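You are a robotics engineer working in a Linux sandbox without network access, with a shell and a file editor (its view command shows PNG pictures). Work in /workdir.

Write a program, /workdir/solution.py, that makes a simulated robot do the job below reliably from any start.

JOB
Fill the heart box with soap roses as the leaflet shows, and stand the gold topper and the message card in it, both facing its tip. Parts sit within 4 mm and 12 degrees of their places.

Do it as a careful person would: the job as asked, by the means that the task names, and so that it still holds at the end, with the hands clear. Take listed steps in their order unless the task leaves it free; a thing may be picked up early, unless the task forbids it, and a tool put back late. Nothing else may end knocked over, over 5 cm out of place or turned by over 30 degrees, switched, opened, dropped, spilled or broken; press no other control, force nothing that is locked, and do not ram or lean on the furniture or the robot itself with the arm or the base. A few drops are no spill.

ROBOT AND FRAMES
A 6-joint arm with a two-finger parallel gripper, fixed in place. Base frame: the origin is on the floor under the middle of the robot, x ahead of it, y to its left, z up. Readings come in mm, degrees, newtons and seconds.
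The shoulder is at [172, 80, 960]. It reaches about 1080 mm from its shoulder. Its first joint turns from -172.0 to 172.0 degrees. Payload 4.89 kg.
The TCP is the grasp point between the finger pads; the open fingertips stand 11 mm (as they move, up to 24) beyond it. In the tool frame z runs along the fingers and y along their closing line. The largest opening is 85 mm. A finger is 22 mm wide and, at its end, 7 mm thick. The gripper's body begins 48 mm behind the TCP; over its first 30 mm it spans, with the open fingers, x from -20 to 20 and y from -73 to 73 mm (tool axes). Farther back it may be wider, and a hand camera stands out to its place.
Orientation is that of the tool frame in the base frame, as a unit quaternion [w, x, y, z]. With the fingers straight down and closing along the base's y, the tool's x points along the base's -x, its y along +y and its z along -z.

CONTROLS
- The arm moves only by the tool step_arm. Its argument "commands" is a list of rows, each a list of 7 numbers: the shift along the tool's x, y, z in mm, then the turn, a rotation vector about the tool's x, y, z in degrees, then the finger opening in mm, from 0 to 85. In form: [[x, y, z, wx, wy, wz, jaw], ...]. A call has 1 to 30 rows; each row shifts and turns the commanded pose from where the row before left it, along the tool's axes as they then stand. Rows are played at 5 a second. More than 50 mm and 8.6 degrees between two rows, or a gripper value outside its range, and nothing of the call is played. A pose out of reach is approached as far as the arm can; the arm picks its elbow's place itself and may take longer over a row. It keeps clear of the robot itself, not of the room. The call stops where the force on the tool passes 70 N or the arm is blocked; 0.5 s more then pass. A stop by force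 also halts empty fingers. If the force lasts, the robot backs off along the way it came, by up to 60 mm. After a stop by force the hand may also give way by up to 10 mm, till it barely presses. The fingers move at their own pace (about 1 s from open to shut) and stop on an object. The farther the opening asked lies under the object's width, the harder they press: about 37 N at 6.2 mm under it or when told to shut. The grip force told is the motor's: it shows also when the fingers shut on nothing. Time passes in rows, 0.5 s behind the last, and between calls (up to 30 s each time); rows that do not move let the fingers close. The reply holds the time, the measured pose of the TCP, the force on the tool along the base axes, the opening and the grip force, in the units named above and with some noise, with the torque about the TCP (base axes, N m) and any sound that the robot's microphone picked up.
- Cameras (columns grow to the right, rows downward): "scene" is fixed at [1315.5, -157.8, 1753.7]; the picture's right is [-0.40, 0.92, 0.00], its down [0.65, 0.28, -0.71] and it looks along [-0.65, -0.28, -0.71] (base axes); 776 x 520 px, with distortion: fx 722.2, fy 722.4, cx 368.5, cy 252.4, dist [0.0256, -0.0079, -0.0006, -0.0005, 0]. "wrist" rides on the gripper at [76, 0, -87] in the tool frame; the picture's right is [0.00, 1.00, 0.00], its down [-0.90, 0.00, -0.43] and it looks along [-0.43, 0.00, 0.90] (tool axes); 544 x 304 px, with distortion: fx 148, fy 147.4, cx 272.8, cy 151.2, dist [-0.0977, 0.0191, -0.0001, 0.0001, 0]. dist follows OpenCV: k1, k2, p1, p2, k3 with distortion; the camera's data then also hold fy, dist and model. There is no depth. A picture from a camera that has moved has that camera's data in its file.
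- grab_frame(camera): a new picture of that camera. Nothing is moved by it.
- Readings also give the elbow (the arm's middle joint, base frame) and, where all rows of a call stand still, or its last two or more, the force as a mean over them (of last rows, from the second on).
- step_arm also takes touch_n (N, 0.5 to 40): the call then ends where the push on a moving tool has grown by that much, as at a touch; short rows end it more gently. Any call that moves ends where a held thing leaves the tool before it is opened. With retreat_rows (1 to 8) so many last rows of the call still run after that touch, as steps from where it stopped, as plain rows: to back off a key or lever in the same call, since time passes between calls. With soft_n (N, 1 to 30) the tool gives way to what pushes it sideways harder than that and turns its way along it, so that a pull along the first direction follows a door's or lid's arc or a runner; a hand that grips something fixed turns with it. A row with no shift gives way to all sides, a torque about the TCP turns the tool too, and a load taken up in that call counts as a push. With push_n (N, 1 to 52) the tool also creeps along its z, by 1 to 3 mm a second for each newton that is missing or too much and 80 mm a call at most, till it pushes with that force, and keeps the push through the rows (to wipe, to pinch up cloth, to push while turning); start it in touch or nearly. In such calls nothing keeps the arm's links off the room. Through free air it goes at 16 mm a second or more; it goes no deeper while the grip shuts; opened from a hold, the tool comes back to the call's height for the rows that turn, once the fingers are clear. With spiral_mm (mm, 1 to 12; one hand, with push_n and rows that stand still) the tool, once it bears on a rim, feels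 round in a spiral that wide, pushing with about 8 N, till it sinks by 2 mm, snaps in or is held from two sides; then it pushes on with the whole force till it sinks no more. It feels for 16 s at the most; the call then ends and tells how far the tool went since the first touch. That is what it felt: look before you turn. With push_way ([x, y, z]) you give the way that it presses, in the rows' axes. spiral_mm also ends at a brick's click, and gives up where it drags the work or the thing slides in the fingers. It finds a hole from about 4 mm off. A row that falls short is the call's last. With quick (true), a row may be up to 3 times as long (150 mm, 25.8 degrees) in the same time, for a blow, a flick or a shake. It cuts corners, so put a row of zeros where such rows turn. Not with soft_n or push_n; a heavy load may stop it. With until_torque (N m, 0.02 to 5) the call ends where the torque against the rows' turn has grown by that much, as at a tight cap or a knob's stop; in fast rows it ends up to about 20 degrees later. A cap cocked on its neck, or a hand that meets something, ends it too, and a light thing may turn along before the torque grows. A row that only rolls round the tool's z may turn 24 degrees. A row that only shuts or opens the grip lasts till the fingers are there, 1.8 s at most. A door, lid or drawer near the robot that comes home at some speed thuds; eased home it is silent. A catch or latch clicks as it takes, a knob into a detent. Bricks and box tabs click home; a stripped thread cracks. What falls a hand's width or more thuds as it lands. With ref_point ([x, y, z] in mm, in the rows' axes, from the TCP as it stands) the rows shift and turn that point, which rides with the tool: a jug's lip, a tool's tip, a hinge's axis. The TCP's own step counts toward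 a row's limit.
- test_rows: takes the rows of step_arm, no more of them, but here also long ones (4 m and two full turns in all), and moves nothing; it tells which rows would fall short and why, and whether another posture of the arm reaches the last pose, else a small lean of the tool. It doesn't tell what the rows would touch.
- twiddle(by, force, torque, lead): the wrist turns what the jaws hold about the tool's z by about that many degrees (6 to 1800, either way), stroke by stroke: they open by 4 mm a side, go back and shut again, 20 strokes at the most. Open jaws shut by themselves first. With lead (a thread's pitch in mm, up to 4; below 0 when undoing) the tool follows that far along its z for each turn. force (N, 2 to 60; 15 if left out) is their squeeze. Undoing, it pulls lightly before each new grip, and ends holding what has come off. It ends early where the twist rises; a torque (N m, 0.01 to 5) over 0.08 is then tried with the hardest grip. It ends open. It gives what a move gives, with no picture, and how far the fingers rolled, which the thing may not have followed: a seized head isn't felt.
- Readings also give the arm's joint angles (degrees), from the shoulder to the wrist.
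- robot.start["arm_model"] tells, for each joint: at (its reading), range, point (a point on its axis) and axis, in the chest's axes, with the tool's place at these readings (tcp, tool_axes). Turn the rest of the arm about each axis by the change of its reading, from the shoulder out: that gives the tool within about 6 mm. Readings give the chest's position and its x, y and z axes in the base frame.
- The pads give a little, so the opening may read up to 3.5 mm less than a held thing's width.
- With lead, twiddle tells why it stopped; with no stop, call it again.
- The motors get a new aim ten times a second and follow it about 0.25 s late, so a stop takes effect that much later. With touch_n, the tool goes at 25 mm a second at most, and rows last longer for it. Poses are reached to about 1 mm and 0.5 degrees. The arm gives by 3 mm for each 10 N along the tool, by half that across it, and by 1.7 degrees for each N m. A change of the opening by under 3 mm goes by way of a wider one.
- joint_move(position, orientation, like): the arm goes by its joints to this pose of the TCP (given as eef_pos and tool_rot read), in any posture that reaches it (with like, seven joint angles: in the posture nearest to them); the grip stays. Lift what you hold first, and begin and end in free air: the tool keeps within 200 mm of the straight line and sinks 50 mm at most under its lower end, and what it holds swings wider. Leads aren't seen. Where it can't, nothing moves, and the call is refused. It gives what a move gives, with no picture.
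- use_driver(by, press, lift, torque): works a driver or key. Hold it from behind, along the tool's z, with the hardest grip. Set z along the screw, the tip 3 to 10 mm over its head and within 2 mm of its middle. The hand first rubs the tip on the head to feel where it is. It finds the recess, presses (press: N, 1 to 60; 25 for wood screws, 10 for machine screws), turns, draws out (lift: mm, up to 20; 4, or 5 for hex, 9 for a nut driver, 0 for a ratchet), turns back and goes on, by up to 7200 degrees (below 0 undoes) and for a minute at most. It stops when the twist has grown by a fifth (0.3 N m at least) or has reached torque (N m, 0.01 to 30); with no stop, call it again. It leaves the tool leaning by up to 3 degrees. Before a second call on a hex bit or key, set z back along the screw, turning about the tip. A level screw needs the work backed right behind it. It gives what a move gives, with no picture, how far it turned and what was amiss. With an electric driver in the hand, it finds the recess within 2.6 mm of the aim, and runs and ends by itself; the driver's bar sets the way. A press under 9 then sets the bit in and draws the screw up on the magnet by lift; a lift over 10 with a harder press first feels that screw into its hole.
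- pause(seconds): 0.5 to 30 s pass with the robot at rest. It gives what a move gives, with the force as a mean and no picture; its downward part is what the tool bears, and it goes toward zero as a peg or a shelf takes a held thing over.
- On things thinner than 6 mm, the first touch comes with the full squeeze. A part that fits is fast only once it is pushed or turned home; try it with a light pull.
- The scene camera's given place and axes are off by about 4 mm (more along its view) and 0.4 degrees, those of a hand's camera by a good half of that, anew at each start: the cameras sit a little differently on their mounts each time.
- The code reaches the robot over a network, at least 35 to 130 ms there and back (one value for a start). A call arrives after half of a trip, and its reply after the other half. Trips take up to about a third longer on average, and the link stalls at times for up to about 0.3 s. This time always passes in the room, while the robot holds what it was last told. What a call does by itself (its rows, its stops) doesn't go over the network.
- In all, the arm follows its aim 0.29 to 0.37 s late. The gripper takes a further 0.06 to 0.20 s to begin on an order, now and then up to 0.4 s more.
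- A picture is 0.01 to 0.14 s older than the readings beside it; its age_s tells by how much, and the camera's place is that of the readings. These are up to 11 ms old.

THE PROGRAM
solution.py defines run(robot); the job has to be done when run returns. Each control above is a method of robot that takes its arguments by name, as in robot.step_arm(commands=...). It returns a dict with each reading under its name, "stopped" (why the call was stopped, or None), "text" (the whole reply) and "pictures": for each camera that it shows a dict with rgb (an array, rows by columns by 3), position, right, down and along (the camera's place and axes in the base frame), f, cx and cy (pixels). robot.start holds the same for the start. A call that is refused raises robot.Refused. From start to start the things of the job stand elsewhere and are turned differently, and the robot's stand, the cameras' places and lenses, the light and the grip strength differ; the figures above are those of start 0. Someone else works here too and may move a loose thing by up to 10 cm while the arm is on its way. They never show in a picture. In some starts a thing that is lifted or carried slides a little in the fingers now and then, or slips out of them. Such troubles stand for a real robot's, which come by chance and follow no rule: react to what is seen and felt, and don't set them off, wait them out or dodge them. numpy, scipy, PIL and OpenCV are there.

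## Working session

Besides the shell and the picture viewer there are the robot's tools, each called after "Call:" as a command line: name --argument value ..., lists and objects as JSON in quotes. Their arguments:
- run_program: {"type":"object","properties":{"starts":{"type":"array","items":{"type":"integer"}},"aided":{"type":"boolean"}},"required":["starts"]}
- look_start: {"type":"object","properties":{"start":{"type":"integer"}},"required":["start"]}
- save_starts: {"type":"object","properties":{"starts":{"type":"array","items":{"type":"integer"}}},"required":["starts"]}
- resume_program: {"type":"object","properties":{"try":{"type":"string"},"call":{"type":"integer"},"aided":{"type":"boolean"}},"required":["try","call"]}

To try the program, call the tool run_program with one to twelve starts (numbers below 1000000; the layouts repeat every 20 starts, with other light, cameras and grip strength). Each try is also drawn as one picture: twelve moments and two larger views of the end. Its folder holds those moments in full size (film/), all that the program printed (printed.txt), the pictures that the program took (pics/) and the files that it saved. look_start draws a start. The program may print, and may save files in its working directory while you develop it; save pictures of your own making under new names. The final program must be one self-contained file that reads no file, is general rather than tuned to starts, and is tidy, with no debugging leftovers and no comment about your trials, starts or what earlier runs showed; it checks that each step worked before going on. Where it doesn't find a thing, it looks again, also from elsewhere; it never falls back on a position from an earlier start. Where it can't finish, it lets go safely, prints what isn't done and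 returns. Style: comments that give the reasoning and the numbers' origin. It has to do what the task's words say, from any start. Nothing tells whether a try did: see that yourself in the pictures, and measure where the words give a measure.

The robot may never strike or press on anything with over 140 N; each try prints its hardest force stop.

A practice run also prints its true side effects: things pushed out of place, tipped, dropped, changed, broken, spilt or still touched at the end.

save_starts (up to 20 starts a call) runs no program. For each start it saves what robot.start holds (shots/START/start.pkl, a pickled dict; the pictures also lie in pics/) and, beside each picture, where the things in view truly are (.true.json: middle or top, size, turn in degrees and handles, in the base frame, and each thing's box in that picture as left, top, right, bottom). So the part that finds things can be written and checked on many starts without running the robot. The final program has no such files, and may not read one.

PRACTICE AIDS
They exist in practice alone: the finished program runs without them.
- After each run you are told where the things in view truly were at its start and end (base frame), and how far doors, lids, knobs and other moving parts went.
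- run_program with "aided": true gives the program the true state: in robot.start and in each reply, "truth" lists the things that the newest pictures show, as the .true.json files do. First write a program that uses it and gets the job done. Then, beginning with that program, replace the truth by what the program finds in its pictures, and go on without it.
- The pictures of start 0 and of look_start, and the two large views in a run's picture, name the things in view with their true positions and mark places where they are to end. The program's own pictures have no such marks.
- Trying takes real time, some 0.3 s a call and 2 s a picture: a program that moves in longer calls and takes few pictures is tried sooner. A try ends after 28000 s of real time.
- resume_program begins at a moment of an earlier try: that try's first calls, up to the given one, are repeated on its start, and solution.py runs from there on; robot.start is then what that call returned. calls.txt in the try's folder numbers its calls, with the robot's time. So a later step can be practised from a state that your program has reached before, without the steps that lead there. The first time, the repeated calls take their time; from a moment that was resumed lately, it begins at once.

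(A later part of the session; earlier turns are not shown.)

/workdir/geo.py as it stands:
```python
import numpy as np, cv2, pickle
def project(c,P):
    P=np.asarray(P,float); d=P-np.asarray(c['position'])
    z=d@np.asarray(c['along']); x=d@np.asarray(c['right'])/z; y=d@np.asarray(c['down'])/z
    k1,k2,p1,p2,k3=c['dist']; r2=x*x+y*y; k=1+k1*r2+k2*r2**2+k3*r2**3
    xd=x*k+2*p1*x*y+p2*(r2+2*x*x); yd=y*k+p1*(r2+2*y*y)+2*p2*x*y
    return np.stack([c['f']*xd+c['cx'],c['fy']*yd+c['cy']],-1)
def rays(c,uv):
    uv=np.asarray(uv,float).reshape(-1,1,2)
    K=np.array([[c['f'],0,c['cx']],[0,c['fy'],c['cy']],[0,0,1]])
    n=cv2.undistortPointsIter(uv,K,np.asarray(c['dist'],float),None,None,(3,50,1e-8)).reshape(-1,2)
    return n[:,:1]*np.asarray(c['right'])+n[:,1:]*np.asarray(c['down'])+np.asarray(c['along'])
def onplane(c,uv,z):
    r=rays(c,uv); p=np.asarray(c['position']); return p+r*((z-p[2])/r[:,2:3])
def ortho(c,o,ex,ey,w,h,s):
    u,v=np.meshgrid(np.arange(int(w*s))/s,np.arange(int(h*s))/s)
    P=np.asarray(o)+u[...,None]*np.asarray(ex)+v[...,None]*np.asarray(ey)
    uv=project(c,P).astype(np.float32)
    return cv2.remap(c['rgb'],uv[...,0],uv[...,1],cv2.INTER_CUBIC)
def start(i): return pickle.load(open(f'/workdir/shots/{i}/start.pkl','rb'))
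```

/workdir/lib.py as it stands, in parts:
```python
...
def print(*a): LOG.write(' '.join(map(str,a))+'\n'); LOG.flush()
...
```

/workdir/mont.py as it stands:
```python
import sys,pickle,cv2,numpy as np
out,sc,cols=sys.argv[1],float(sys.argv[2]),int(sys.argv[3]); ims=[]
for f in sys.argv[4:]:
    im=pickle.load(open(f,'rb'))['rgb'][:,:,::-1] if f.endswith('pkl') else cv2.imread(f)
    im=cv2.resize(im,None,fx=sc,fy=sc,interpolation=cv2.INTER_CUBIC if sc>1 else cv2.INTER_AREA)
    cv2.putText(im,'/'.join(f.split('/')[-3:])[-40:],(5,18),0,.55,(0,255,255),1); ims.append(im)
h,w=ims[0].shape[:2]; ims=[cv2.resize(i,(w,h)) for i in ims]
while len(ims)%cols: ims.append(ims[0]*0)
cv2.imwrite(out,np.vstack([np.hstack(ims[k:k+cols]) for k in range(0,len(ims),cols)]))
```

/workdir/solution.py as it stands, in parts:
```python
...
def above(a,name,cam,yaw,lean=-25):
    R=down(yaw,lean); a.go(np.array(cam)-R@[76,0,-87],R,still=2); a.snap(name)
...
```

View /workdir/v/a.png

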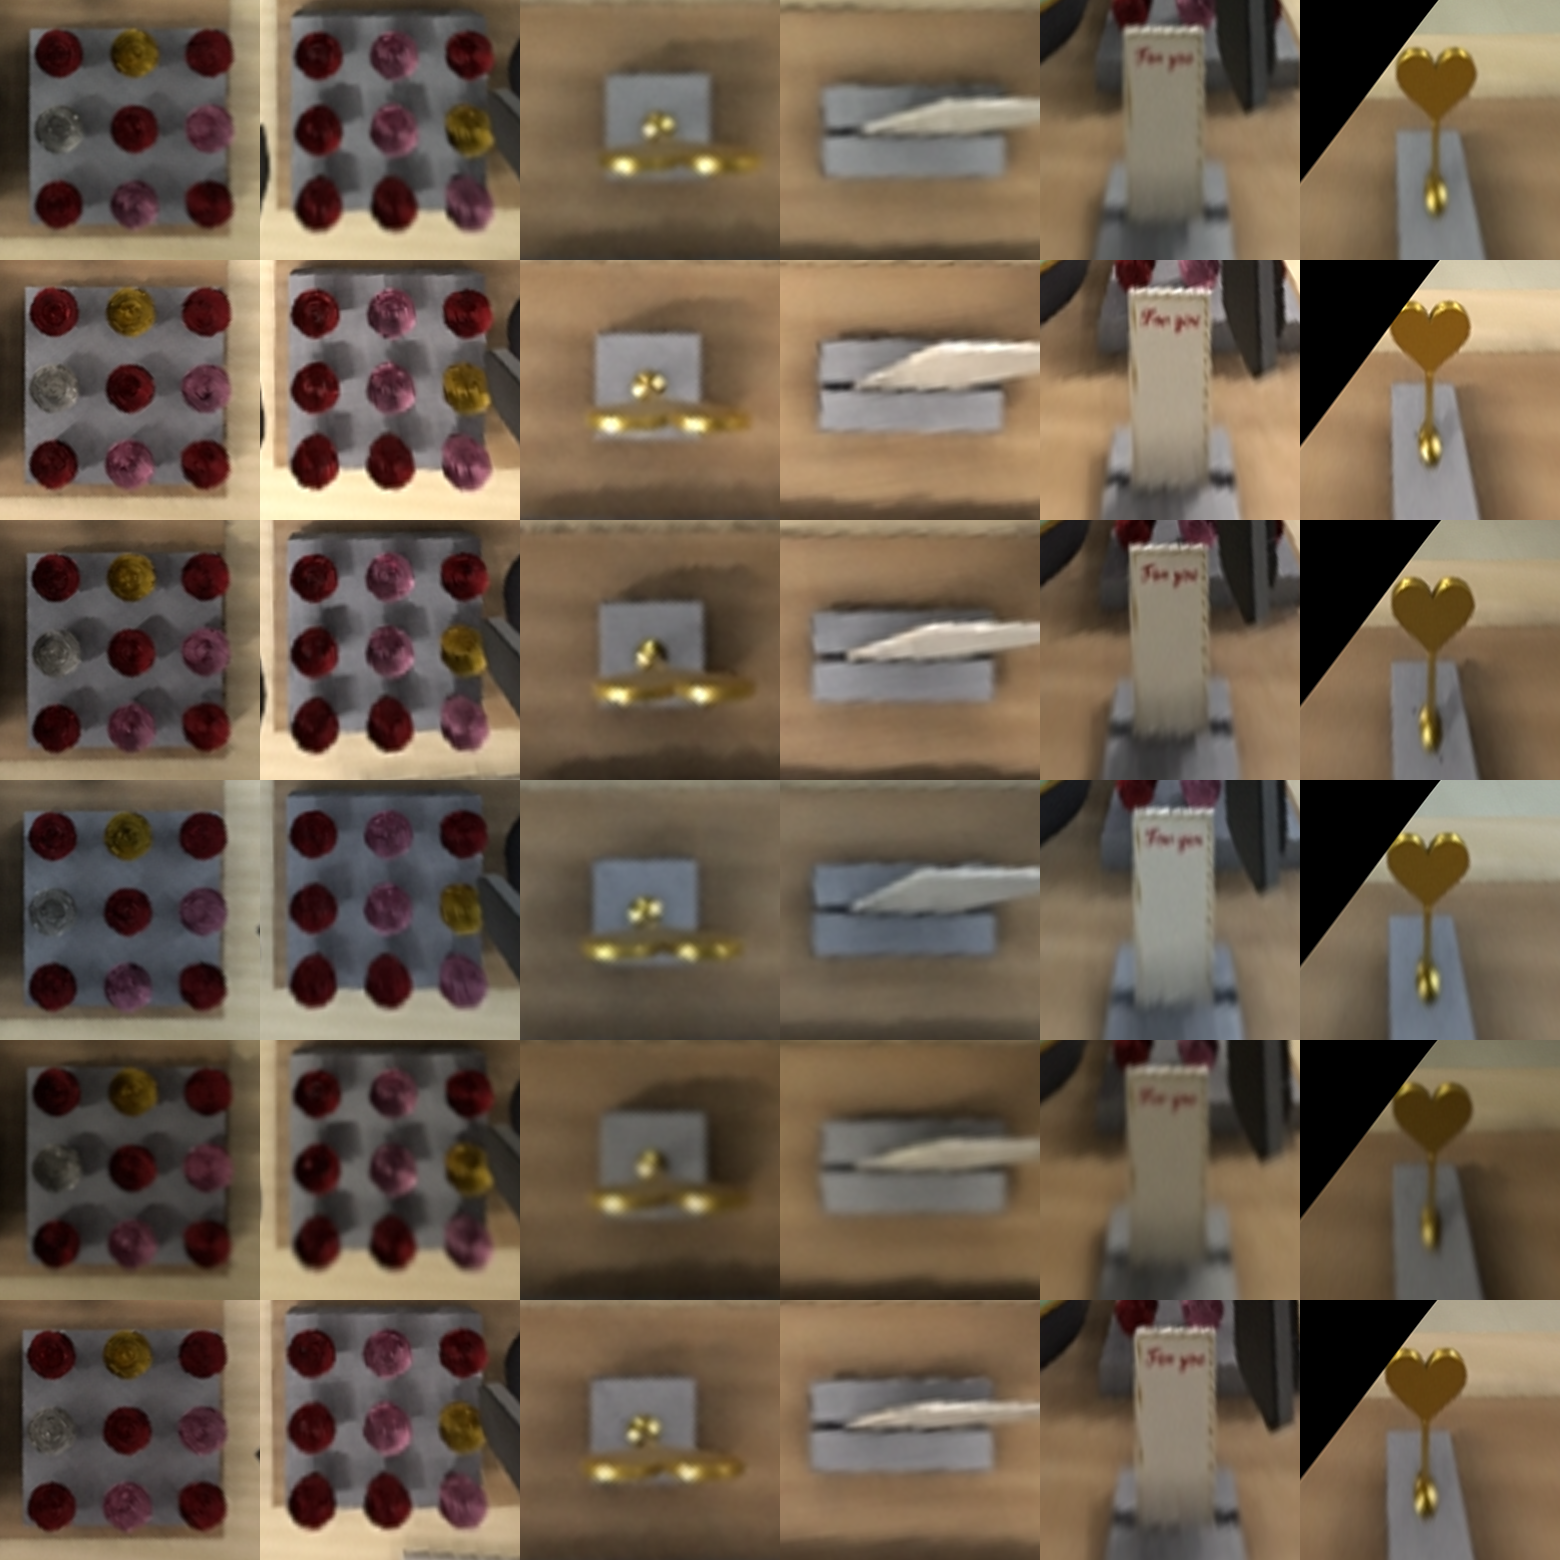

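View /workdir/v/b.png

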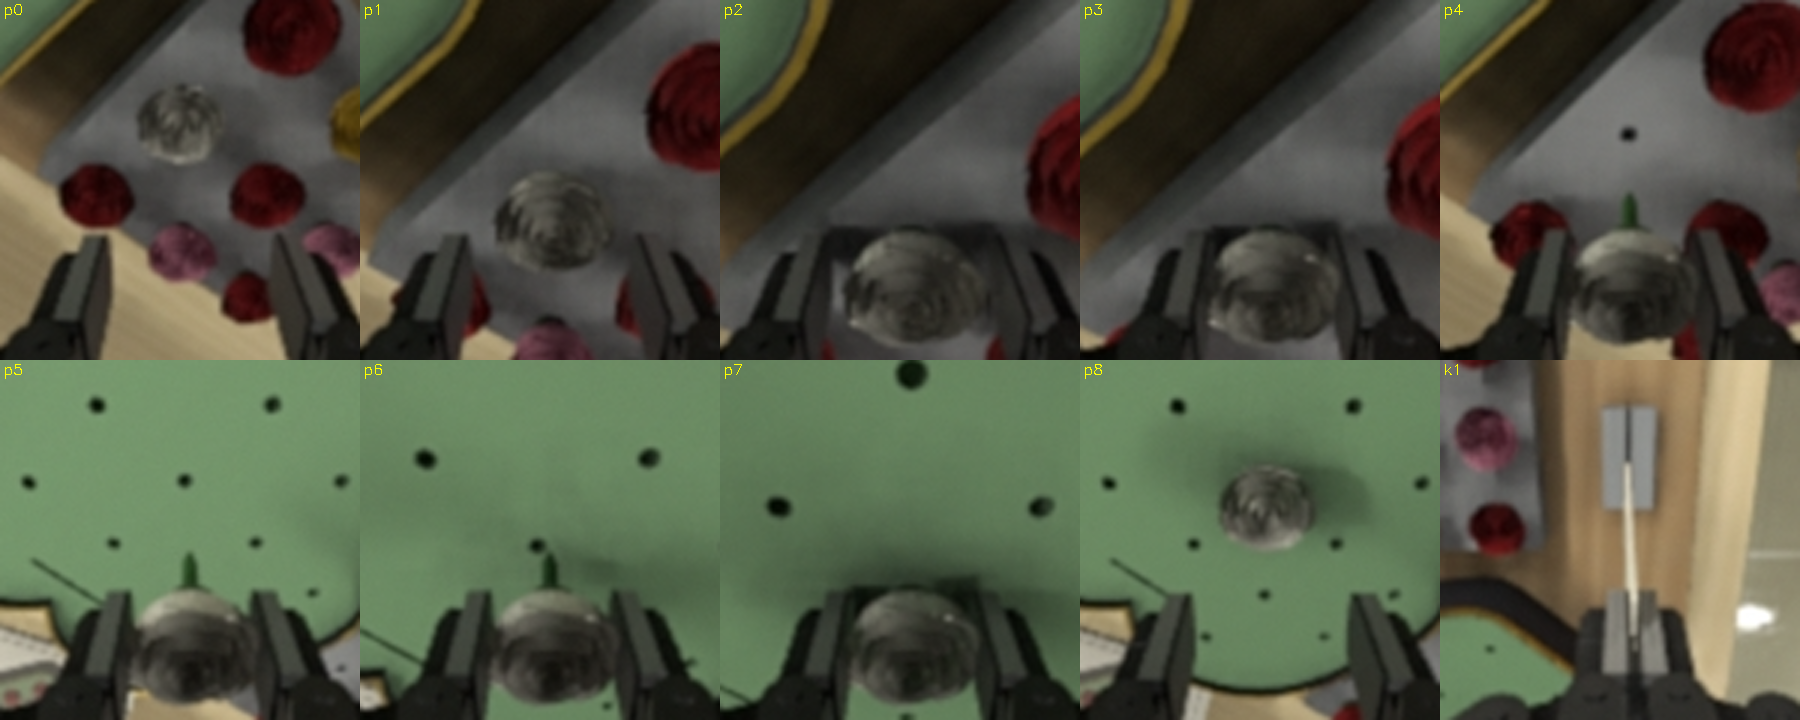

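```bash
cd /workdir && cat > t.py <<'E'
from geo import *
np.set_printoptions(precision=2,suppress=True,linewidth=200)
S=[1,8,9,14,17,26]
pts={'foam':(533,-462,794),'red':(758,-522,795),'pink':(758,-580,795),'pinkB':(262,-522,795),'yellow':(758,-464,795),'white':(700,-522,795),'rack':(729,-493,774),'board':(660,-390,744),'table':(120,-500,738),'stand':(727,-372,774),'mat':(-150,-500,738)}
def samp(c,p,r=4):
    im=ortho(c,np.array(p)-[r,r,0],[1,0,0],[0,1,0],2*r,2*r,1); return im.reshape(-1,3).mean(0)
for n,p in pts.items():
    out=[]
    for s in S:
        c=pickle.load(open(f'runs/009_start{s}/o0.pkl','rb')); v=samp(c,p,8 if n in('red','pink','pinkB','yellow','white','foam') else 3); f=samp(c,pts['foam'],8)
        if n!='foam': v=v/f*[115,150,110]
        out.append('%3d %3d %3d'%tuple(v))
    print('%-7s'%n,' | '.join(out))
A=[]
for i in range(40):
    st=start(i); c=st['pictures']['scene']; v=samp(c,pts['foam'],8); w=st['pictures']['wrist']; A.append([*v,v[0]/v[1],v[2]/v[1],*c['position'],w['f'],*w['dist'][:2],*st['eef_pos']])
A=np.array(A); print(A.min(0)); print(A.max(0))
E
python3 t.py; python3 mont.py v/a.png 0.4 5 $(for i in $(seq 0 19); do ls shots/$i/pics/*scene.png; done)
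```

```text
foam    110 142 105 | 137 169 125 |  99 126  94 |  89 123  99 |  93 118  83 | 101 127  94
red      59  11  12 |  63  15  16 |  67  12  14 |  59  11  14 |  63  10  11 |  54   8   9
pink     91  55  66 |  95  56  67 |  97  57  69 |  81  46  57 | 104  59  72 |  92  49  61
pinkB    79  44  53 |  75  46  54 |  56  28  35 |  89  47  60 |  54  30  36 |  80  45  54
yellow  101  80  21 |  89  70  16 | 103  80  18 |  85  65  15 | 100  77  16 |  83  64  14
white    79  78  71 |  90  90  82 | 100  99  90 |  78  77  71 |  89  87  80 |  86  84  77
rack     95  97  97 |  92  93  92 |  98  98  98 |  92  92  92 |  90  91  90 |  94  92  92
board   136 113  80 | 135 113  80 | 134 110  77 | 150 123  88 | 124 101  71 | 145 119  85
table   260 243 195 | 212 225 197 | 279 262 212 | 248 226 181 | 283 267 220 | 243 226 184
stand   126 130 128 | 124 127 127 | 115 115 108 | 131 129 124 | 118 119 118 | 125 121 110
mat     141 189 162 | 141 186 159 | 150 200 173 | 130 176 150 | 159 211 182 | 133 177 154
[  84.04  108.74   78.31    0.73    0.67 -578.4  -396.8  1360.3   148.     -0.1     0.02    9.1  -621.4  1004.9 ]
[ 132.6   169.29  128.45    0.88    0.84 1337.4   121.7  1964.6   148.     -0.1     0.02  623.8    16.3  1109.1 ]
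```

View /workdir/v/a.png

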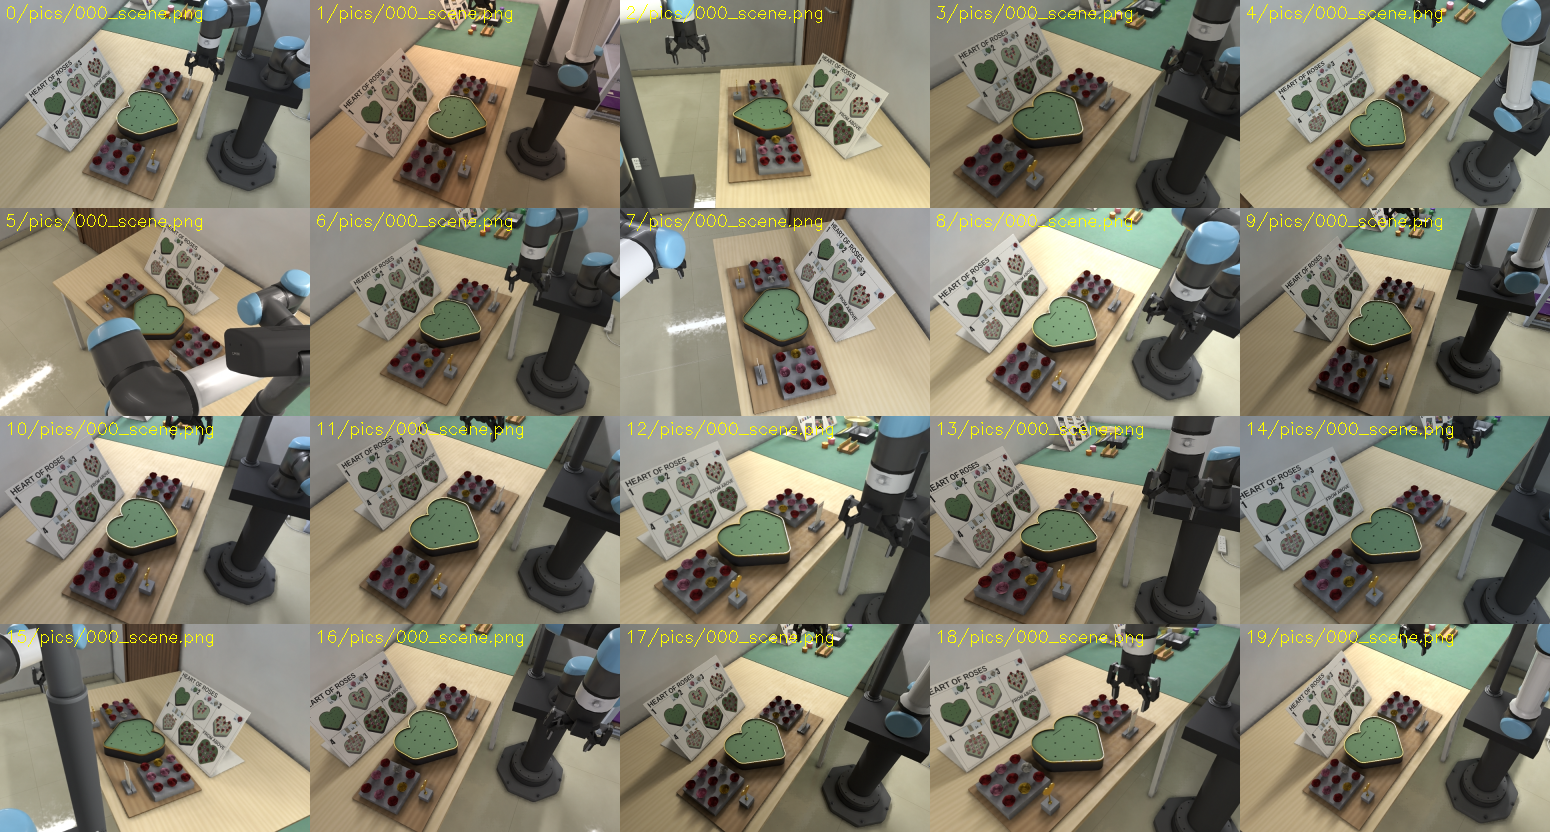

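```bash
cd /workdir && python3 - <<'E'
import json,glob
for f in glob.glob('shots/0/**/*scene.true.json',recursive=True):
    d=json.load(open(f)); print([k for k in d]); print([t for t in d['things'] if 'rose' not in t['name']])
E
cat > p1.py <<'E'
"""Fills the heart box with soap roses, then stands the card and the topper in it.

The box is found first. Its holes calibrate the hand camera and its foam gives the white
balance and the working height. Every part is then looked at before it is gripped, measured
again as it hangs in the fingers, and let go only when its depth shows that it is seated.

Lengths are in mm, angles in degrees and forces in N. The sizes of the parts were measured
on the parts themselves; where they stand is always taken from the pictures.
"""
import itertools
from dataclasses import dataclass

import cv2
import numpy as np
from scipy import ndimage
from scipy.optimize import least_squares
from scipy.spatial.transform import Rotation

# The box, in its own frame: origin on the foam at the middle hole, v toward the tip, u across.
HOLE_PITCH = 47.0
TOPPER_HOLE = (-90.0, -88.1)
SLOT_MIDDLE, SLOT_LENGTH = (0.0, -83.2), 44.0
HALF_OUTLINE = [(0, -103), (22, -121), (38, -127), (60, -130), (84, -124), (102, -112),
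                (116, -92), (121, -78), (130, -22), (127, 0), (110, 23), (22, 114), (6, 125)]
OUTLINE = np.array(HALF_OUTLINE + [(-u, v) for u, v in HALF_OUTLINE[:0:-1]], np.float32)
FOAM_RGB = np.array([115.0, 150.0, 110.0])  # the foam in a light in which the racks are grey

# The leaflet's steps 2 (white and pink) and 3 (red), in hole pitches.
LEAFLET = [(colour, (i * HOLE_PITCH, j * HOLE_PITCH)) for colour, cells in (
    ("white", [(0, 0)]),
    ("pink", [(1, -1), (1, 0), (-1, -1), (-1, 0), (0, 1)]),
    ("red", [(0, -1), (1, -2), (2, -1), (2, 0), (1, 1), (-1, -2), (-2, -1), (-2, 0), (-1, 1),
             (0, 2)])) for i, j in cells]
HOLES = [hole for _, hole in LEAFLET] + [TOPPER_HOLE]

# The parts and what holds them. All stand on one board, so heights are given from the foam.
HEAD_RADIUS, HEAD_HEIGHT, STEM_LENGTH = 18.5, 27.0, 22.0
RACK_PITCH, RACK_TOP = 58.0, -20.0
STAND_SIZE, STAND_TOP = (36.0, 36.0), -20.0
HOLDER_SIZE, HOLDER_TOP = (66.0, 32.0), -32.0

UP = np.array([0.0, 0.0, 1.0])


def heading(yaw):
    return np.array([np.cos(np.radians(yaw)), np.sin(np.radians(yaw)), 0.0])


def yaw_of(vector):
    return np.degrees(np.arctan2(vector[1], vector[0]))


def wrap(angle):
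    return (angle + 180.0) % 360.0 - 180.0


def apart(a, b):
    """The distance of two points as seen from above."""
    return np.hypot(a[0] - b[0], a[1] - b[1])


def unit(vector):
    return vector / np.linalg.norm(vector)


@dataclass
class Frame:
    """A level frame: an origin and the heading of its u axis."""
    origin: np.ndarray
    yaw: float

    def at(self, uv, height=0.0):
        uv = np.asarray(uv, float)
        return (self.origin + uv[..., :1] * heading(self.yaw)
                + uv[..., 1:] * heading(self.yaw + 90) + height * UP)

    def local(self, points):
        return (points - self.origin) @ np.stack([heading(self.yaw), heading(self.yaw + 90)], 1)


# ---------------------------------------------------------------------------- pictures

class View:
    """A picture and its camera. mount: shift and turn of the camera from its given place."""

    def __init__(self, picture, mount=np.zeros(6), balance=np.ones(3)):
        self.picture, self.balance = picture, balance
        given = Rotation.from_matrix(
            np.stack([picture["right"], picture["down"], picture["along"]], 1))
        self.eye = np.asarray(picture["position"], float) + given.apply(mount[:3])
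        self.axes = (given * Rotation.from_rotvec(np.radians(mount[3:]))).as_matrix()
        self.lens = np.array([[picture["f"], 0, picture["cx"]],
                              [0, picture["fy"], picture["cy"]], [0, 0, 1]])
        self.dist = np.asarray(picture["dist"], float)

    def pixels(self, points):
        local = (np.asarray(points, float) - self.eye) @ self.axes
        depth = np.maximum(local[..., 2], 1e-3)
        x, y = local[..., 0] / depth, local[..., 1] / depth
        k1, k2, p1, p2, k3 = self.dist
        r2 = x * x + y * y
        radial = 1 + r2 * (k1 + r2 * (k2 + r2 * k3))
        bent = np.stack([x * radial + 2 * p1 * x * y + p2 * (r2 + 2 * x * x),
                         y * radial + 2 * p2 * x * y + p1 * (r2 + 2 * y * y)], -1)
        return np.clip(bent * self.lens.diagonal()[:2] + self.lens[:2, 2], -1e4, 1e4)

    def on_level(self, pixels, z):
        """Where the rays of these pixels meet the level z."""
        flat = cv2.undistortPointsIter(np.asarray(pixels, float).reshape(-1, 1, 2), self.lens,
                                       self.dist, None, None, (cv2.TERM_CRITERIA_COUNT, 40, 0))
        rays = np.c_[flat.reshape(-1, 2), np.ones(len(flat))] @ self.axes.T
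        return self.eye + rays * ((z - self.eye[2]) / rays[:, 2:])

    def colours(self, points):
        """The white-balanced colours seen toward a 2D array of points; black off the picture."""
        pixels = self.pixels(points).astype(np.float32)
        rgb = cv2.remap(np.asarray(self.picture["rgb"], np.float32), pixels[..., 0],
                        pixels[..., 1], cv2.INTER_CUBIC)
        return np.maximum(rgb * self.balance, 1.0).astype(np.float32)


class Plan:
    """A picture redrawn to scale on a level square round a frame's origin."""

    def __init__(self, view, frame, half, cell):
        steps = np.arange(-round(half / cell), round(half / cell) + 1) * cell
        self.cell = cell
        self.uv = np.stack(np.meshgrid(steps, steps), -1)
        self.points = frame.at(self.uv)
        self.rgb = view.colours(self.points)

    def middle(self, weights):
        return np.tensordot(weights, self.points, 2) / weights.sum()

    def disc(self, radius):
        size = 2 * round(radius / self.cell) + 1
        return cv2.getStructuringElement(cv2.MORPH_ELLIPSE, (size, size))

    def match(self, mask, outline, yaws, margin):
        """The place and yaw at which an outline holds most of the mask, with least of it in
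        a margin round it. The score is 1 for a perfect fit."""
        half = int((np.linalg.norm(outline, axis=1).max() + margin) / self.cell) + 1
        best = (-np.inf, None)
        for yaw in yaws:
            corners = Frame(np.zeros(3), yaw).at(outline)[:, :2] / self.cell + half
            inside = cv2.fillPoly(np.zeros((2 * half + 1,) * 2, np.uint8),
                                  [np.round(corners * 16).astype(np.int32)], 1, shift=4)
            kernel = (2.0 * inside - cv2.dilate(inside, self.disc(margin))) / inside.sum()
            fit = cv2.filter2D(mask.astype(np.float32), -1, kernel, borderType=cv2.BORDER_CONSTANT)
            if fit.max() > best[0]:
                place = self.points[np.unravel_index(fit.argmax(), fit.shape)]
                best = (fit.max(), Frame(place, float(yaw)))
        return best


# Colours are told by their ratios, which shadow and exposure leave alone. Balanced, the foam
# reads 115/150/110, red 60/12/13, pink 90/53/65, yellow 95/72/17, the racks 95/95/95 and the
# board 135/113/80. The limits lie about midway between these.

def is_foam(rgb):
    red, green, blue = np.moveaxis(rgb, -1, 0)
    return (green > 1.08 * red) & (green > 1.13 * blue) & (green > 25)


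def is_rosy(rgb):
    red, green, blue = np.moveaxis(rgb, -1, 0)
    return (red + blue > 2.4 * green) & (red > 1.25 * green) & (red > 14)


def is_golden(rgb):
    red, green, blue = np.moveaxis(rgb, -1, 0)
    return (blue < 0.48 * green) & (red > green) & (red < 1.9 * green) & (green > 18)


def is_grey(rgb):
    red, green, blue = np.moveaxis(rgb, -1, 0)
    return (blue > 0.85 * red) & (abs(red + blue - 2 * green) < 0.16 * green) & (green > 25)


# ---------------------------------------------------------------------------- finding things

def match_box(view, around, reach):
    """The heart that best holds the green near a point on the foam's level, and its score."""
    plan = Plan(view, Frame(around, 0.0), reach + 150, 3.0)
    return plan.match(is_foam(plan.rgb), OUTLINE, np.arange(-180, 180, 2), 24)


def find_empty_box(view):
    """The empty box at any height, or None. A green patch has the foam's area on one level
    only; there it must also have its shape, which the mat and the leaflet's drawings lack."""
    mask = is_foam(cv2.GaussianBlur(np.asarray(view.picture["rgb"], np.float32), (0, 0), 1))
    contours, _ = cv2.findContours(mask.astype(np.uint8), cv2.RETR_EXTERNAL, cv2.CHAIN_APPROX_NONE)
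    best_score, best = 0.75, None
    for contour in contours:
        if cv2.contourArea(contour) < 1000:
            continue
        rim = view.on_level(contour, view.eye[2] - 1000) - view.eye
        area = cv2.contourArea(rim[:, :2].astype(np.float32))
        middle = view.eye + rim.mean(0) * np.sqrt(cv2.contourArea(OUTLINE) / area)
        if np.linalg.norm(middle - SHOULDER) < ARM_REACH:
            score, box = match_box(view, middle, 60)
            if score > best_score:
                best_score, best = score, box
    return best


def dark_marks(plan):
    """By what fraction each cell is darker than the foam round it. Closing over 14 mm wipes
    out holes (5 mm) and the slot, and keeps shadows and roses, which thus don't count."""
    green = plan.rgb[..., 1]
    return 1 - green / cv2.morphologyEx(green, cv2.MORPH_CLOSE, plan.disc(7))


def find_hole(view, guess, reach):
    """The middle of the dark dot on foam nearest to a guess, or None."""
    if view.eye[2] - guess[2] < 0.55 * apart(view.eye, guess):  # too flat a view smears it
        return None
    plan = Plan(view, Frame(guess, 0.0), reach + 12, 0.5)
    dark, foam = dark_marks(plan), is_foam(plan.rgb)
    labels, count = ndimage.label(dark > 0.2)
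    dots = []
    for label in range(1, count + 1):
        spot = labels == label
        if dark[spot].max() < 0.33:
            continue
        core = spot & (dark > 0.45 * dark[spot].max())
        middle = plan.middle(core * (dark - 0.45 * dark[spot].max()))
        away = np.linalg.norm(plan.points - middle, axis=-1)
        if (apart(middle, guess) < reach and away[core].max() < 6.5 and core.sum() > 16
                and foam[(away > 5) & (away < 8)].mean() > 0.7):
            dots.append(middle)
    return min(dots, key=lambda dot: apart(dot, guess), default=None)


def find_holes(view, box, holes, reach):
    found = {hole: find_hole(view, box.at(hole), reach) for hole in holes}
    return {hole: place for hole, place in found.items() if place is not None}


def calibrate(pictures, box):
    """The hand camera's mount error and the box's frame that together best explain the holes
    in several pictures. Returns them with the median misfit in pixels."""
    mount = np.zeros(6)
    # The first round uses the first picture alone, to which the guess of the box belongs.
    for used, reach in ((pictures[:1], 14), (pictures, 16), (pictures, 5)):
        sightings = []
        for picture in used:
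            view = View(picture, mount)
            found = find_holes(view, box, HOLES, reach)
            if len(found) >= 6:
                sightings.append((picture, list(found), view.pixels(list(found.values()))))
        if len(sightings) < min(3, len(used)):
            return mount, box, np.inf

        def misfit(x):
            frame = Frame(x[6:9], x[9])
            errors = [(View(picture, x[:6]).pixels(frame.at(holes)) - pixels).ravel()
                      for picture, holes, pixels in sightings]
            # A weak pull to the given mount: 4 mm or 0.3 degrees count as a tenth of a pixel.
            return np.concatenate(errors + [x[:3] * 0.1 / 4, x[3:6] * 0.1 / 0.3])

        fit = least_squares(misfit, np.r_[mount, box.origin, box.yaw], loss="soft_l1", f_scale=0.2)
        mount, box = fit.x[:6], Frame(fit.x[6:9], fit.x[9])
    return mount, box, np.median(abs(fit.fun))


SHOULDER = np.array([172.0, 80.0, 960.0]); ARM_REACH = 1080.0
E
cat > t.py <<'E'
from p1 import *
import pickle,time,geo
np.set_printoptions(precision=2,suppress=True,linewidth=200)
t=time.time(); out=[]
for i in range(40):
    st=geo.start(i); b=find_empty_box(View(st['pictures']['scene'])); w=find_empty_box(View(st['pictures']['wrist']))
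    f=lambda b:None if b is None else (*(b.origin-[510.3,-485.2,794]).round().astype(int).tolist(),b.yaw)
    out.append(f'{i}:{f(b)}/{f(w)}')
print(' '.join(out),time.time()-t)
M={}
for s in [1,8,9,14,17,26]:
    L=lambda n:pickle.load(open(f'runs/009_start{s}/{n}.pkl','rb'))
    b=find_empty_box(View(L('o0'))); t=time.time()
    m,bb,e=calibrate([L(n) for n in 'o0 c0 c1 c2 c3'.split()],b); print(s,b,m,bb,round(e,3),time.time()-t); M[s]=(m,bb.origin,bb.yaw)
    m2,bb,e=calibrate([L(n) for n in 'o0 c0 c1 c2'.split()],b); print('   ',m2-m,bb)
    for n in 'c0','c2':
        f=find_holes(View(L(n),m),Frame(M[s][1],M[s][2]),HOLES,5); d=np.array([p-Frame(M[s][1],M[s][2]).at(h) for h,p in f.items()]); print('    ',n,len(f),d.mean(0),d.std(0),d[-1])
pickle.dump(M,open('M.pkl','wb'))
E
python3 t.py
```

```text
['time_s', 'things']
[]
0:(-21, -15, -15, 0.0)/(5, -17, -19, 0.0) 1:(-60, -14, -63, 0.0)/(71, 4, -53, 2.0) 2:(38, 5, -30, 0.0)/(4, -3, 0, 0.0) 3:(-13, -13, -17, 0.0)/(4, -9, -6, 0.0) 4:(-9, -4, -28, 0.0)/None 5:(41, -39, -41, 0.0)/(57, -12, -51, 2.0) 6:(-31, -13, -16, 0.0)/(1, -9, -7, 0.0) 7:(13, 1, -16, 0.0)/(-3, -6, -4, 0.0) 8:(-6, -13, -24, 0.0)/(-2, -10, -9, 0.0) 9:(-17, 0, -16, 0.0)/(12, 0, -11, 0.0) 10:(-12, -14, -4, 2.0)/(11, -3, -22, 2.0) 11:(-21, -14, -19, 0.0)/(2, -2, -6, 0.0) 12:(-21, -13, -23, 0.0)/(-1, -6, -4, 0.0) 13:(-18, -16, -9, 0.0)/(1, -19, -12, 0.0) 14:(-16, -12, -21, 0.0)/(22, -4, -19, -2.0) 15:(31, -15, -31, 0.0)/(-4, -7, -3, 0.0) 16:(-18, -20, -18, 0.0)/(0, -16, -13, 0.0) 17:(-21, -15, -28, 0.0)/(15, 2, -11, 0.0) 18:(-14, -22, -16, 0.0)/(1, -6, -1, 0.0) 19:(-22, -10, -38, 0.0)/(14, -4, -12, 0.0) 20:(-19, 0, -27, 0.0)/(-5, -8, -6, 0.0) 21:(-17, -13, -24, 0.0)/(130, -27, -124, 96.0) 22:(15, 12, -13, 0.0)/None 23:(13, -7, -3, 0.0)/(-4, -15, -5, 0.0) 24:(-17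, -18, -15, 0.0)/(-1, -15, -8, 0.0) 25:(-20, -16, -22, 0.0)/None 26:(-15, -14, -19, 0.0)/(26, 3, -21, 0.0) 27:(19, -9, -30, 0.0)/(2, -7, 0, 0.0) 28:(-7, -7, -20, 0.0)/(7, -7, -1, 0.0) 29:(-21, -10, -25, 0.0)/(9, 0, -1, 0.0) 30:(-16, -19, -13, 0.0)/(-1, -7, 0, 0.0) 31:(-8, -6, -20, 0.0)/(-5, -5, 2, 0.0) 32:(-30, -2, -15, 0.0)/(0, -5, 0, 0.0) 33:(23, -11, -11, 0.0)/(19, 1, -17, 0.0) 34:(-17, -8, -16, 0.0)/(5, -2, -15, 0.0) 35:(-16, -16, -14, 0.0)/(127, -35, -97, -114.0) 36:(-21, -12, -34, 0.0)/(6, 0, -7, 0.0) 37:(-22, -4, -28, 0.0)/(0, -4, -2, 0.0) 38:(-43, -17, -57, 0.0)/(-3, -16, -13, 0.0) 39:(-17, -17, -23, 0.0)/(1, -7, -6, 0.0) 242.9745910167694
1 Frame(origin=array([ 511.94, -484.65,  788.94]), yaw=0.0) [-3.74 -1.2  -1.08  0.01  0.33  0.14] Frame(origin=array([ 510.27, -484.24,  793.84]), yaw=np.float64(-0.011342271037640544)) 0.069 0.8896024227142334
    [ 0.12 -0.13 -0.02 -0.01 -0.02 -0.01] Frame(origin=array([ 510.22, -484.17,  793.8 ]), yaw=np.float64(-0.017680007294666674))
     c0 17 [-0.04  0.05 -0.  ] [0.19 0.17 0.  ] [ 0.34  0.29 -0.  ]
     c2 17 [ 0.04 -0.06 -0.  ] [0.15 0.2  0.  ] [ 0.15  0.2  -0.  ]
8 Frame(origin=array([ 511.46, -480.9 ,  789.07]), yaw=0.0) [-0.71  1.14  1.1  -0.22 -0.06  0.04] Frame(origin=array([ 509.99, -485.61,  794.43]), yaw=np.float64(-0.2863282717596406)) 0.079 0.8816483020782471
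    [-0.06 -0.28 -0.05 -0.05 -0.05  0.14] Frame(origin=array([ 509.85, -485.73,  794.4 ]), yaw=np.float64(-0.441973930029489))
     c0 17 [-0.14  0.02 -0.  ] [0.22 0.18 0.  ] [ 0.17  0.26 -0.  ]
     c2 17 [ 0.18 -0.01  0.  ] [0.1  0.17 0.  ] [0.25 0.1  0.  ]
9 Frame(origin=array([ 508.21, -487.21,  785.86]), yaw=0.0) [-1.59 -2.73 -2.95 -0.24  0.46  0.35] Frame(origin=array([ 509.14, -484.74,  794.24]), yaw=np.float64(0.11629427584069113)) 0.071 0.9194545745849609
    [-0.02  0.08 -0.05  0.01  0.03 -0.04] Frame(origin=array([ 509.18, -484.7 ,  794.22]), yaw=np.float64(0.16847924984986737))
     c0 17 [-0.03  0.01  0.  ] [0.21 0.19 0.  ] [0.26 0.26 0.  ]
     c2 17 [-0.03 -0.06  0.  ] [0.16 0.13 0.  ] [0.02 0.13 0.  ]
14 Frame(origin=array([ 509.4 , -481.77,  791.94]), yaw=0.0) [ 1.53  0.12 -1.28 -0.34 -0.   -0.16] Frame(origin=array([ 510.02, -485.67,  794.19]), yaw=np.float64(0.18146070714164228)) 0.071 0.8851735591888428
    [ 0.06  0.06 -0.02  0.02  0.02 -0.08] Frame(origin=array([ 510.07, -485.58,  794.17]), yaw=np.float64(0.2572334590198216))
     c0 17 [-0.01 -0.02 -0.  ] [0.17 0.23 0.  ] [ 0.3  0.4 -0. ]
     c2 17 [-0.03 -0.06 -0.  ] [0.19 0.15 0.  ] [-0.02  0.17 -0.  ]
17 Frame(origin=array([ 512.64, -482.11,  787.44]), yaw=0.0) [-1.1  -0.63  0.65 -0.19 -0.04 -0.04] Frame(origin=array([ 510.26, -484.46,  793.98]), yaw=np.float64(-0.05903168687021883)) 0.061 0.9196791648864746
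    [-0.08 -0.1  -0.05 -0.03  0.    0.04] Frame(origin=array([ 510.25, -484.52,  793.93]), yaw=np.float64(-0.10585384351248282))
     c0 17 [-0.08 -0.02 -0.  ] [0.17 0.19 0.  ] [0.25 0.37 0.  ]
     c2 17 [ 0.08 -0.03  0.  ] [0.1  0.14 0.  ] [ 0.07 -0.04 -0.  ]
26 Frame(origin=array([ 507.47, -480.97,  787.26]), yaw=0.0) [ 2.76  0.26  0.17 -0.31 -0.13  0.35] Frame(origin=array([ 510.09, -484.5 ,  794.29]), yaw=np.float64(-0.28491338990946913)) 0.081 0.9188997745513916
    [ 0.09 -0.16 -0.02 -0.02 -0.02 -0.  ] Frame(origin=array([ 510.04, -484.45,  794.25]), yaw=np.float64(-0.2832033334063678))
     c0 17 [-0.07  0.02 -0.  ] [0.18 0.2  0.  ] [ 0.24  0.43 -0.  ]
     c2 17 [ 0.07 -0.05 -0.  ] [0.12 0.16 0.  ] [ 0.05  0.24 -0.  ]
```

```bash
cd /workdir && python3 - <<'E'
s=open('p1.py').read()
s=s.replace("TOPPER_HOLE = (-90.0, -88.1)","TOPPER_HOLE = (-89.8, -87.8)")
a=s.index("    def match(self"); b=s.index("# Colours are told")
s=s[:a]+'''    def match(self, mask, outline, margin):
        """The score and frame at which an outline holds most of the mask, with least of it in
        a margin round it. A perfect fit scores 1. Yaws are tried coarsely, then finely."""
        half = int((np.linalg.norm(outline, axis=1).max() + margin) / self.cell) + 1
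        mask = mask.astype(np.float32)

        def best_at(yaw):
            corners = Frame(np.zeros(3), yaw).at(outline)[:, :2] / self.cell + half
            inside = cv2.fillPoly(np.zeros((2 * half + 1,) * 2, np.uint8),
                                  [np.round(corners * 16).astype(np.int32)], 1, shift=4)
            kernel = (2.0 * inside - cv2.dilate(inside, self.disc(margin))) / inside.sum()
            fit = cv2.filter2D(mask, -1, kernel.astype(np.float32), borderType=cv2.BORDER_CONSTANT)
            place = self.points[np.unravel_index(fit.argmax(), fit.shape)]
            return fit.max(), Frame(place, float(yaw))

        _, coarse = max(map(best_at, range(-180, 180, 10)), key=lambda fit: fit[0])
        return max(map(best_at, coarse.yaw + np.arange(-6, 7)), key=lambda fit: fit[0])


'''+s[b:]
s=s.replace("OUTLINE, np.arange(-180, 180, 2), 24)","OUTLINE, 24)")
s=s.replace("\n\nSHOULDER = np.array([172.0, 80.0, 960.0]); ARM_REACH = 1080.0\n","")
s=s.replace("UP = np.array","SHOULDER, ARM_REACH = np.array([172.0, 80.0, 960.0]), 1080.0\n\nUP = np.array")
open('p1.py','w').write(s)
E
cat > p2.py <<'E'


@dataclass(eq=False)
class Rose:
    colour: str
    top: np.ndarray  # the middle of the top of its head


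def find_roses(view, around, reach):
    """The red, pink and yellow roses whose tops are level with a point, near that point."""
    # Seen at a slant, a head's outline is centred on a point about 10 mm under its top.
    plan = Plan(view, Frame(around - 10 * UP, 0.0), reach + 35, 1.5)
    head, ring = plan.disc(16), plan.disc(28)
    roses = []
    for mask, yellow in ((is_rosy(plan.rgb), False), (is_golden(plan.rgb), True)):
        inner, outer = (cv2.filter2D(mask.astype(np.float32), -1, k.astype(np.float32))
                        for k in (head, ring))
        fit = ndimage.gaussian_filter((1.5 * inner - 0.5 * outer) / head.sum(), 1.5)
        for peak in np.argwhere((fit > 0.55) & (fit == ndimage.maximum_filter(fit, 21))):
            middle = plan.points[tuple(peak)]
            for _ in range(3):
                middle = plan.middle(mask & (np.linalg.norm(plan.points - middle, axis=-1) < 24))
            red, green, _ = plan.rgb[np.linalg.norm(plan.points - middle, axis=-1) < 12].mean(0)
            colour = "yellow" if yellow else "red" if red > 2.7 * green else "pink"
            if apart(middle, around) < reach:
                roses.append(Rose(colour, middle + 10 * UP))
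    return roses


RACK_CELLS = RACK_PITCH * np.array(list(itertools.product((-1, 0, 1), repeat=2)), float)


def find_racks(roses):
    """The frames of the 3 x 3 grids in which most of these roses stand."""
    tops, racks = [rose.top for rose in roses], []
    while True:
        best_count, best = 5, None
        for a, b in itertools.combinations(tops, 2):
            if abs(apart(a, b) - RACK_PITCH) > 7:
                continue
            for cell in RACK_CELLS:
                rack = Frame(Frame(a, yaw_of(b - a)).at(cell), yaw_of(b - a))
                count = sum(min(apart(place, top) for top in tops) < 12
                            for place in rack.at(RACK_CELLS))
                if count > best_count:
                    best_count, best = count, rack
        if best is None:
            return racks
        pairs = [(cell, top) for cell in RACK_CELLS for top in tops
                 if apart(best.at(cell), top) < 15]
        racks.append(fit_frame(best, *zip(*pairs)))
        tops = [top for top in tops if abs(best.local(top)).max() > 1.4 * RACK_PITCH]


def fit_frame(frame, model, seen, stiffness=0.0):
    """The level frame that best lays the model's points on those seen. stiffness (mm for each
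    degree) holds the old yaw where the points are too few or too close to tell a new one."""
    def misfit(x):
        fitted = Frame(np.r_[x[:2], frame.origin[2]], x[2])
        return np.r_[(fitted.at(model) - seen)[:, :2].ravel(), stiffness * (x[2] - frame.yaw)]

    x = least_squares(misfit, np.r_[frame.origin[:2], frame.yaw], loss="soft_l1", f_scale=0.7).x
    return Frame(np.r_[x[:2], frame.origin[2]], x[2])


def petal_grain(view, top):
    """How grainy a rack's cell looks: petals give 0.06 and more, the bare rack under 0.03."""
    plan = Plan(view, Frame(top - 3 * UP, 0.0), 20, 1.0)
    shade = np.log(plan.rgb.mean(-1))
    grain = abs(shade - ndimage.gaussian_filter(shade, 3))
    return np.percentile(grain[np.linalg.norm(plan.uv, axis=-1) < 16], 60)


def find_grey_blocks(view, around, reach):
    """The middles of grey patches as small as a stand or a holder with its sides."""
    plan = Plan(view, Frame(around, 0.0), reach, 2.0)
    mask = cv2.morphologyEx(is_grey(plan.rgb).astype(np.uint8), cv2.MORPH_OPEN, plan.disc(4))
    labels, count = ndimage.label(mask)
    patches = (labels == label for label in range(1, count + 1))
    return [plan.middle(patch) for patch in patches if 600 < patch.sum() * plan.cell ** 2 < 5000]


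def match_block(view, around, size):
    """The score and frame of a grey rectangle of this size, seen from straight above."""
    plan = Plan(view, Frame(around, 0.0), 70, 1.0)
    corners = np.array([(-1, -1), (1, -1), (1, 1), (-1, 1)]) * np.array(size) / 2
    # Closing bridges what stands in the block and hides a strip of it.
    mask = cv2.morphologyEx(is_grey(plan.rgb).astype(np.uint8), cv2.MORPH_CLOSE, plan.disc(7))
    return plan.match(mask, corners, 8)
E
cat > t.py <<'E'
exec(open('p1.py').read()+open('p2.py').read())
import pickle,time
np.set_printoptions(precision=1,suppress=True,linewidth=200)
M=pickle.load(open('M.pkl','rb')); ims=[]
T=np.array([[x+i*58,-522+j*58,801] for x in (758,262) for i in(-1,0,1) for j in (-1,0,1)],float)
for s in [1,8,9,14,17,26]:
    m,o,y=M[s]; box=Frame(o,y)
    L=lambda n:pickle.load(open(f'runs/009_start{s}/{n}.pkl','rb'))
    p=Plan(View(L('o0'),m),box,60,2); bal=FOAM_RGB/np.median(p.rgb.reshape(-1,3),0); bal/=bal[1]
    V=lambda n:View(L(n),m,bal)
    for n in 'o0','rA','rB':
        t=time.time(); R=find_roses(V(n),o+7*UP,450); E=np.array([r.top-T[np.linalg.norm(T-r.top,axis=1).argmin()] for r in R]); ok=np.linalg.norm(E,axis=1)<15
        print(s,n,''.join(r.colour[0] for r in R),'err',E[ok].mean(0)[:2],abs(E[ok]).max(0)[:2],[r.top for r,k in zip(R,ok) if not k],[(k.origin[:2],round(k.yaw,1)) for k in find_racks(R)],round(time.time()-t,1))
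    print('   grain',round(petal_grain(V('rA'),T[1]),3),round(petal_grain(V('o0'),T[1]),3),[round(petal_grain(V('rA'),np.array(q)),3) for q in([729,-493,780],[787,-551,780])])
    print('   blocks',[b[:2] for b in find_grey_blocks(V('o0'),o-26*UP,450)])
    for n,c in ('t0',[735,-380]),('rB',[285,-380]):
        print('   ',n,[(round(float(a),2),b.origin[:2],b.yaw) for a,b in (match_block(V(n),np.r_[c,o[2]+z],sz) for z,sz in((STAND_TOP,STAND_SIZE),(HOLDER_TOP,HOLDER_SIZE)))])
    p=Plan(V('o0'),Frame(o-10*UP,0),450,1.5); im=p.rgb.clip(0,255).astype(np.uint8); im[is_grey(p.rgb)]=(0,0,255); im[is_rosy(p.rgb)]=(255,0,0); im[is_golden(p.rgb)]=(255,255,0); im[is_foam(p.rgb)]=(0,255,0); ims.append(im[::-1][120:480])
cv2.imwrite('v/a.png',np.vstack([np.hstack(ims[:3]),np.hstack(ims[3:])])[:,:,::-1])
E
python3 t.py
```

```text
1 o0 rrprprrprprprrryy err [1.2 0.8] [4.3 1.6] [] [(array([ 260.7, -521.2]), np.float64(-0.1)), (array([ 761.6, -521.1]), np.float64(-0.0))] 2.0
1 rA rprrprryy err [1.6 0.4] [2.6 1.9] [array([ 740.5, -348. ,  800.8])] [(array([ 759.7, -521.5]), np.float64(-0.1))] 1.2
1 rB rrrprrprrrprry err [ 1.6 -0.5] [6.8 3. ] [array([ 841.4, -586. ,  800.8]), array([ 717.7, -465.1,  800.8])] [(array([ 263.6, -523.2]), np.float64(-0.1))] 1.5
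   grain 0.084 0.056 [np.float32(0.018), np.float32(0.016)]
   blocks [array([ 938.3, -858.9]), array([  87.7, -842.8]), array([ 295. , -385.2]), array([ 731.5, -379.4]), array([ 229.3, -346.2])]
    t0 [(0.63, array([ 736., -370.]), -97.0), (0.5, array([ 725., -375.]), -174.0)]
    rB [(0.69, array([ 266., -381.]), -181.0), (0.9, array([ 283., -379.]), -180.0)]
8 o0 rrprrpprrprrrpryy err [ 0.8 -0.6] [3.7 2.6] [] [(array([ 260.4, -521.5]), np.float64(-0.3)), (array([ 761.1, -523.7]), np.float64(-0.2))] 1.9
8 rA rprrprryy err [ 1.5 -0.9] [2.9 2.6] [array([ 741.2, -349.1,  801.4])] [(array([ 759.5, -522.9]), np.float64(-0.3))] 1.2
8 rB rrrprrrprrrprry err [ 0.5 -2.4] [5.2 3.3] [array([ 839.9, -590. ,  801.4]), array([ 782. , -528.8,  801.4]), array([ 717.4, -468.6,  801.4])] [(array([ 262.6, -524.5]), np.float64(-0.4))] 1.6
   grain 0.082 0.061 [np.float32(0.018), np.float32(0.018)]
   blocks [array([ 936.8, -864.8]), array([ 732.1, -381.6]), array([ 269. , -370.5]), array([  96. , -243.6])]
    t0 [(0.62, array([ 735., -377.]), -171.0), (0.51, array([ 739., -375.]), -174.0)]
    rB [(0.7, array([ 267., -382.]), -181.0), (0.89, array([ 284., -381.]), -180.0)]
9 o0 rrprprrprprprrryy err [0.3 0.5] [3.  1.8] [] [(array([ 260.2, -522.3]), np.float64(0.1)), (array([ 760.4, -520.7]), np.float64(0.2))] 1.8
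9 rA rprrprryy err [1.1 0.3] [2.1 1.7] [array([ 739.1, -349.4,  801.2])] [(array([ 759.2, -521.6]), np.float64(0.1))] 1.1
9 rB rrrprrprrprrryy err [ 0.1 -0.4] [3.7 3.9] [array([ 840.9, -585.6,  801.2]), array([ 716.4, -464.3,  801.2])] [(array([ 262.5, -523.7]), np.float64(0.1))] 1.6
   grain 0.089 0.062 [np.float32(0.026), np.float32(0.034)]
   blocks [array([ 943.8, -902.9]), array([  82.3, -843.4]), array([ 936.3, -856.7]), array([ 234.3, -726.6]), array([ 300.3, -715.5]), array([ 268. , -372.2]), array([ 728.9, -380. ])]
    t0 [(0.64, array([ 734., -373.]), -164.0), (0.52, array([ 724., -375.]), -174.0)]
    rB [(0.7, array([ 265., -381.]), -181.0), (0.88, array([ 282., -380.]), -180.0)]
14 o0 rrprprrprprprrryy err [ 0.8 -0.8] [4.  2.2] [] [(array([ 260.5, -523.7]), np.float64(180.1)), (array([ 761.3, -521.9]), np.float64(0.3))] 1.9
14 rA rprrprryy err [ 1.  -1.3] [2.1 3.2] [array([ 738.5, -350.4,  801.2])] [(array([ 759.1, -523.3]), np.float64(0.2))] 1.1
14 rB rrrprrprrprrry err [ 1.1 -1.3] [4.3 3.5] [array([ 839. , -584.8,  801.2]), array([ 715.9, -464.6,  801.2])] [(array([ 263.1, -524.4]), np.float64(0.2))] 1.5
   grain 0.082 0.049 [np.float32(0.012), np.float32(0.012)]
   blocks [array([  79.9, -820.5]), array([ 295.9, -388.1]), array([ 730.9, -380.1])]
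    t0 [(0.65, array([ 735., -373.]), -164.0), (0.52, array([ 724., -376.]), -174.0)]
    rB [(0.7, array([ 266., -380.]), -175.0), (0.91, array([ 283., -381.]), -180.0)]
17 o0 rrprprprrprrprryy err [1.4 1.2] [4.  2.2] [] [(array([ 261.7, -520.8]), np.float64(0.1)), (array([ 761.2, -520.8]), np.float64(0.1))] 1.8
17 rA rprrprryy err [2.7 0.8] [3.5 1.9] [array([ 740. , -348.7,  801. ])] [(array([ 760.7, -521.2]), np.float64(-0.2))] 1.1
17 rB rrrprrrprrrprry err [ 1.6 -0.3] [4.1 3.6] [array([ 837. , -585.5,  801. ]), array([ 781. , -525.2,  801. ]), array([ 715.9, -465.3,  801. ])] [(array([ 264.2, -522.9]), np.float64(-0.1))] 1.6
   grain 0.091 0.054 [np.float32(0.03), np.float32(0.031)]
   blocks [array([ 719. , -726.9]), array([ 297.4, -714.3]), array([ 270.7, -371.2]), array([ 730.5, -380.4])]
    t0 [(0.63, array([ 735., -369.]), -184.0), (0.52, array([ 726., -374.]), -174.0)]
    rB [(0.71, array([ 267., -380.]), -181.0), (0.88, array([ 284., -379.]), -180.0)]
26 o0 prrrprprrprrrpryy err [0.3 0.6] [3.2 2.3] [] [(array([ 260.3, -520.2]), np.float64(-0.3)), (array([ 760.4, -522.7]), np.float64(-0.3))] 1.8
26 rA rprrprryy err [ 1.4 -0.2] [2.6 1.5] [array([ 740.8, -349.5,  801.3])] [(array([ 759.5, -522.2]), np.float64(-0.3))] 1.1
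26 rB rprrrrprrrrpryy err [ 0.  -1.7] [4.  3.2] [array([ 837. , -588.8,  801.3]), array([ 715.6, -467.9,  801.3])] [(array([ 262.6, -523.9]), np.float64(179.8))] 1.6
   grain 0.074 0.057 [np.float32(0.011), np.float32(0.014)]
   blocks [array([ 928.7, -873.4]), array([  74.4, -815.7]), array([ 731.4, -381.4]), array([ 271.8, -370.6])]
    t0 [(0.65, array([ 735., -373.]), -106.0), (0.53, array([ 725., -375.]), -174.0)]
    rB [(0.7, array([ 267., -381.]), -181.0), (0.88, array([ 284., -380.]), -180.0)]
```

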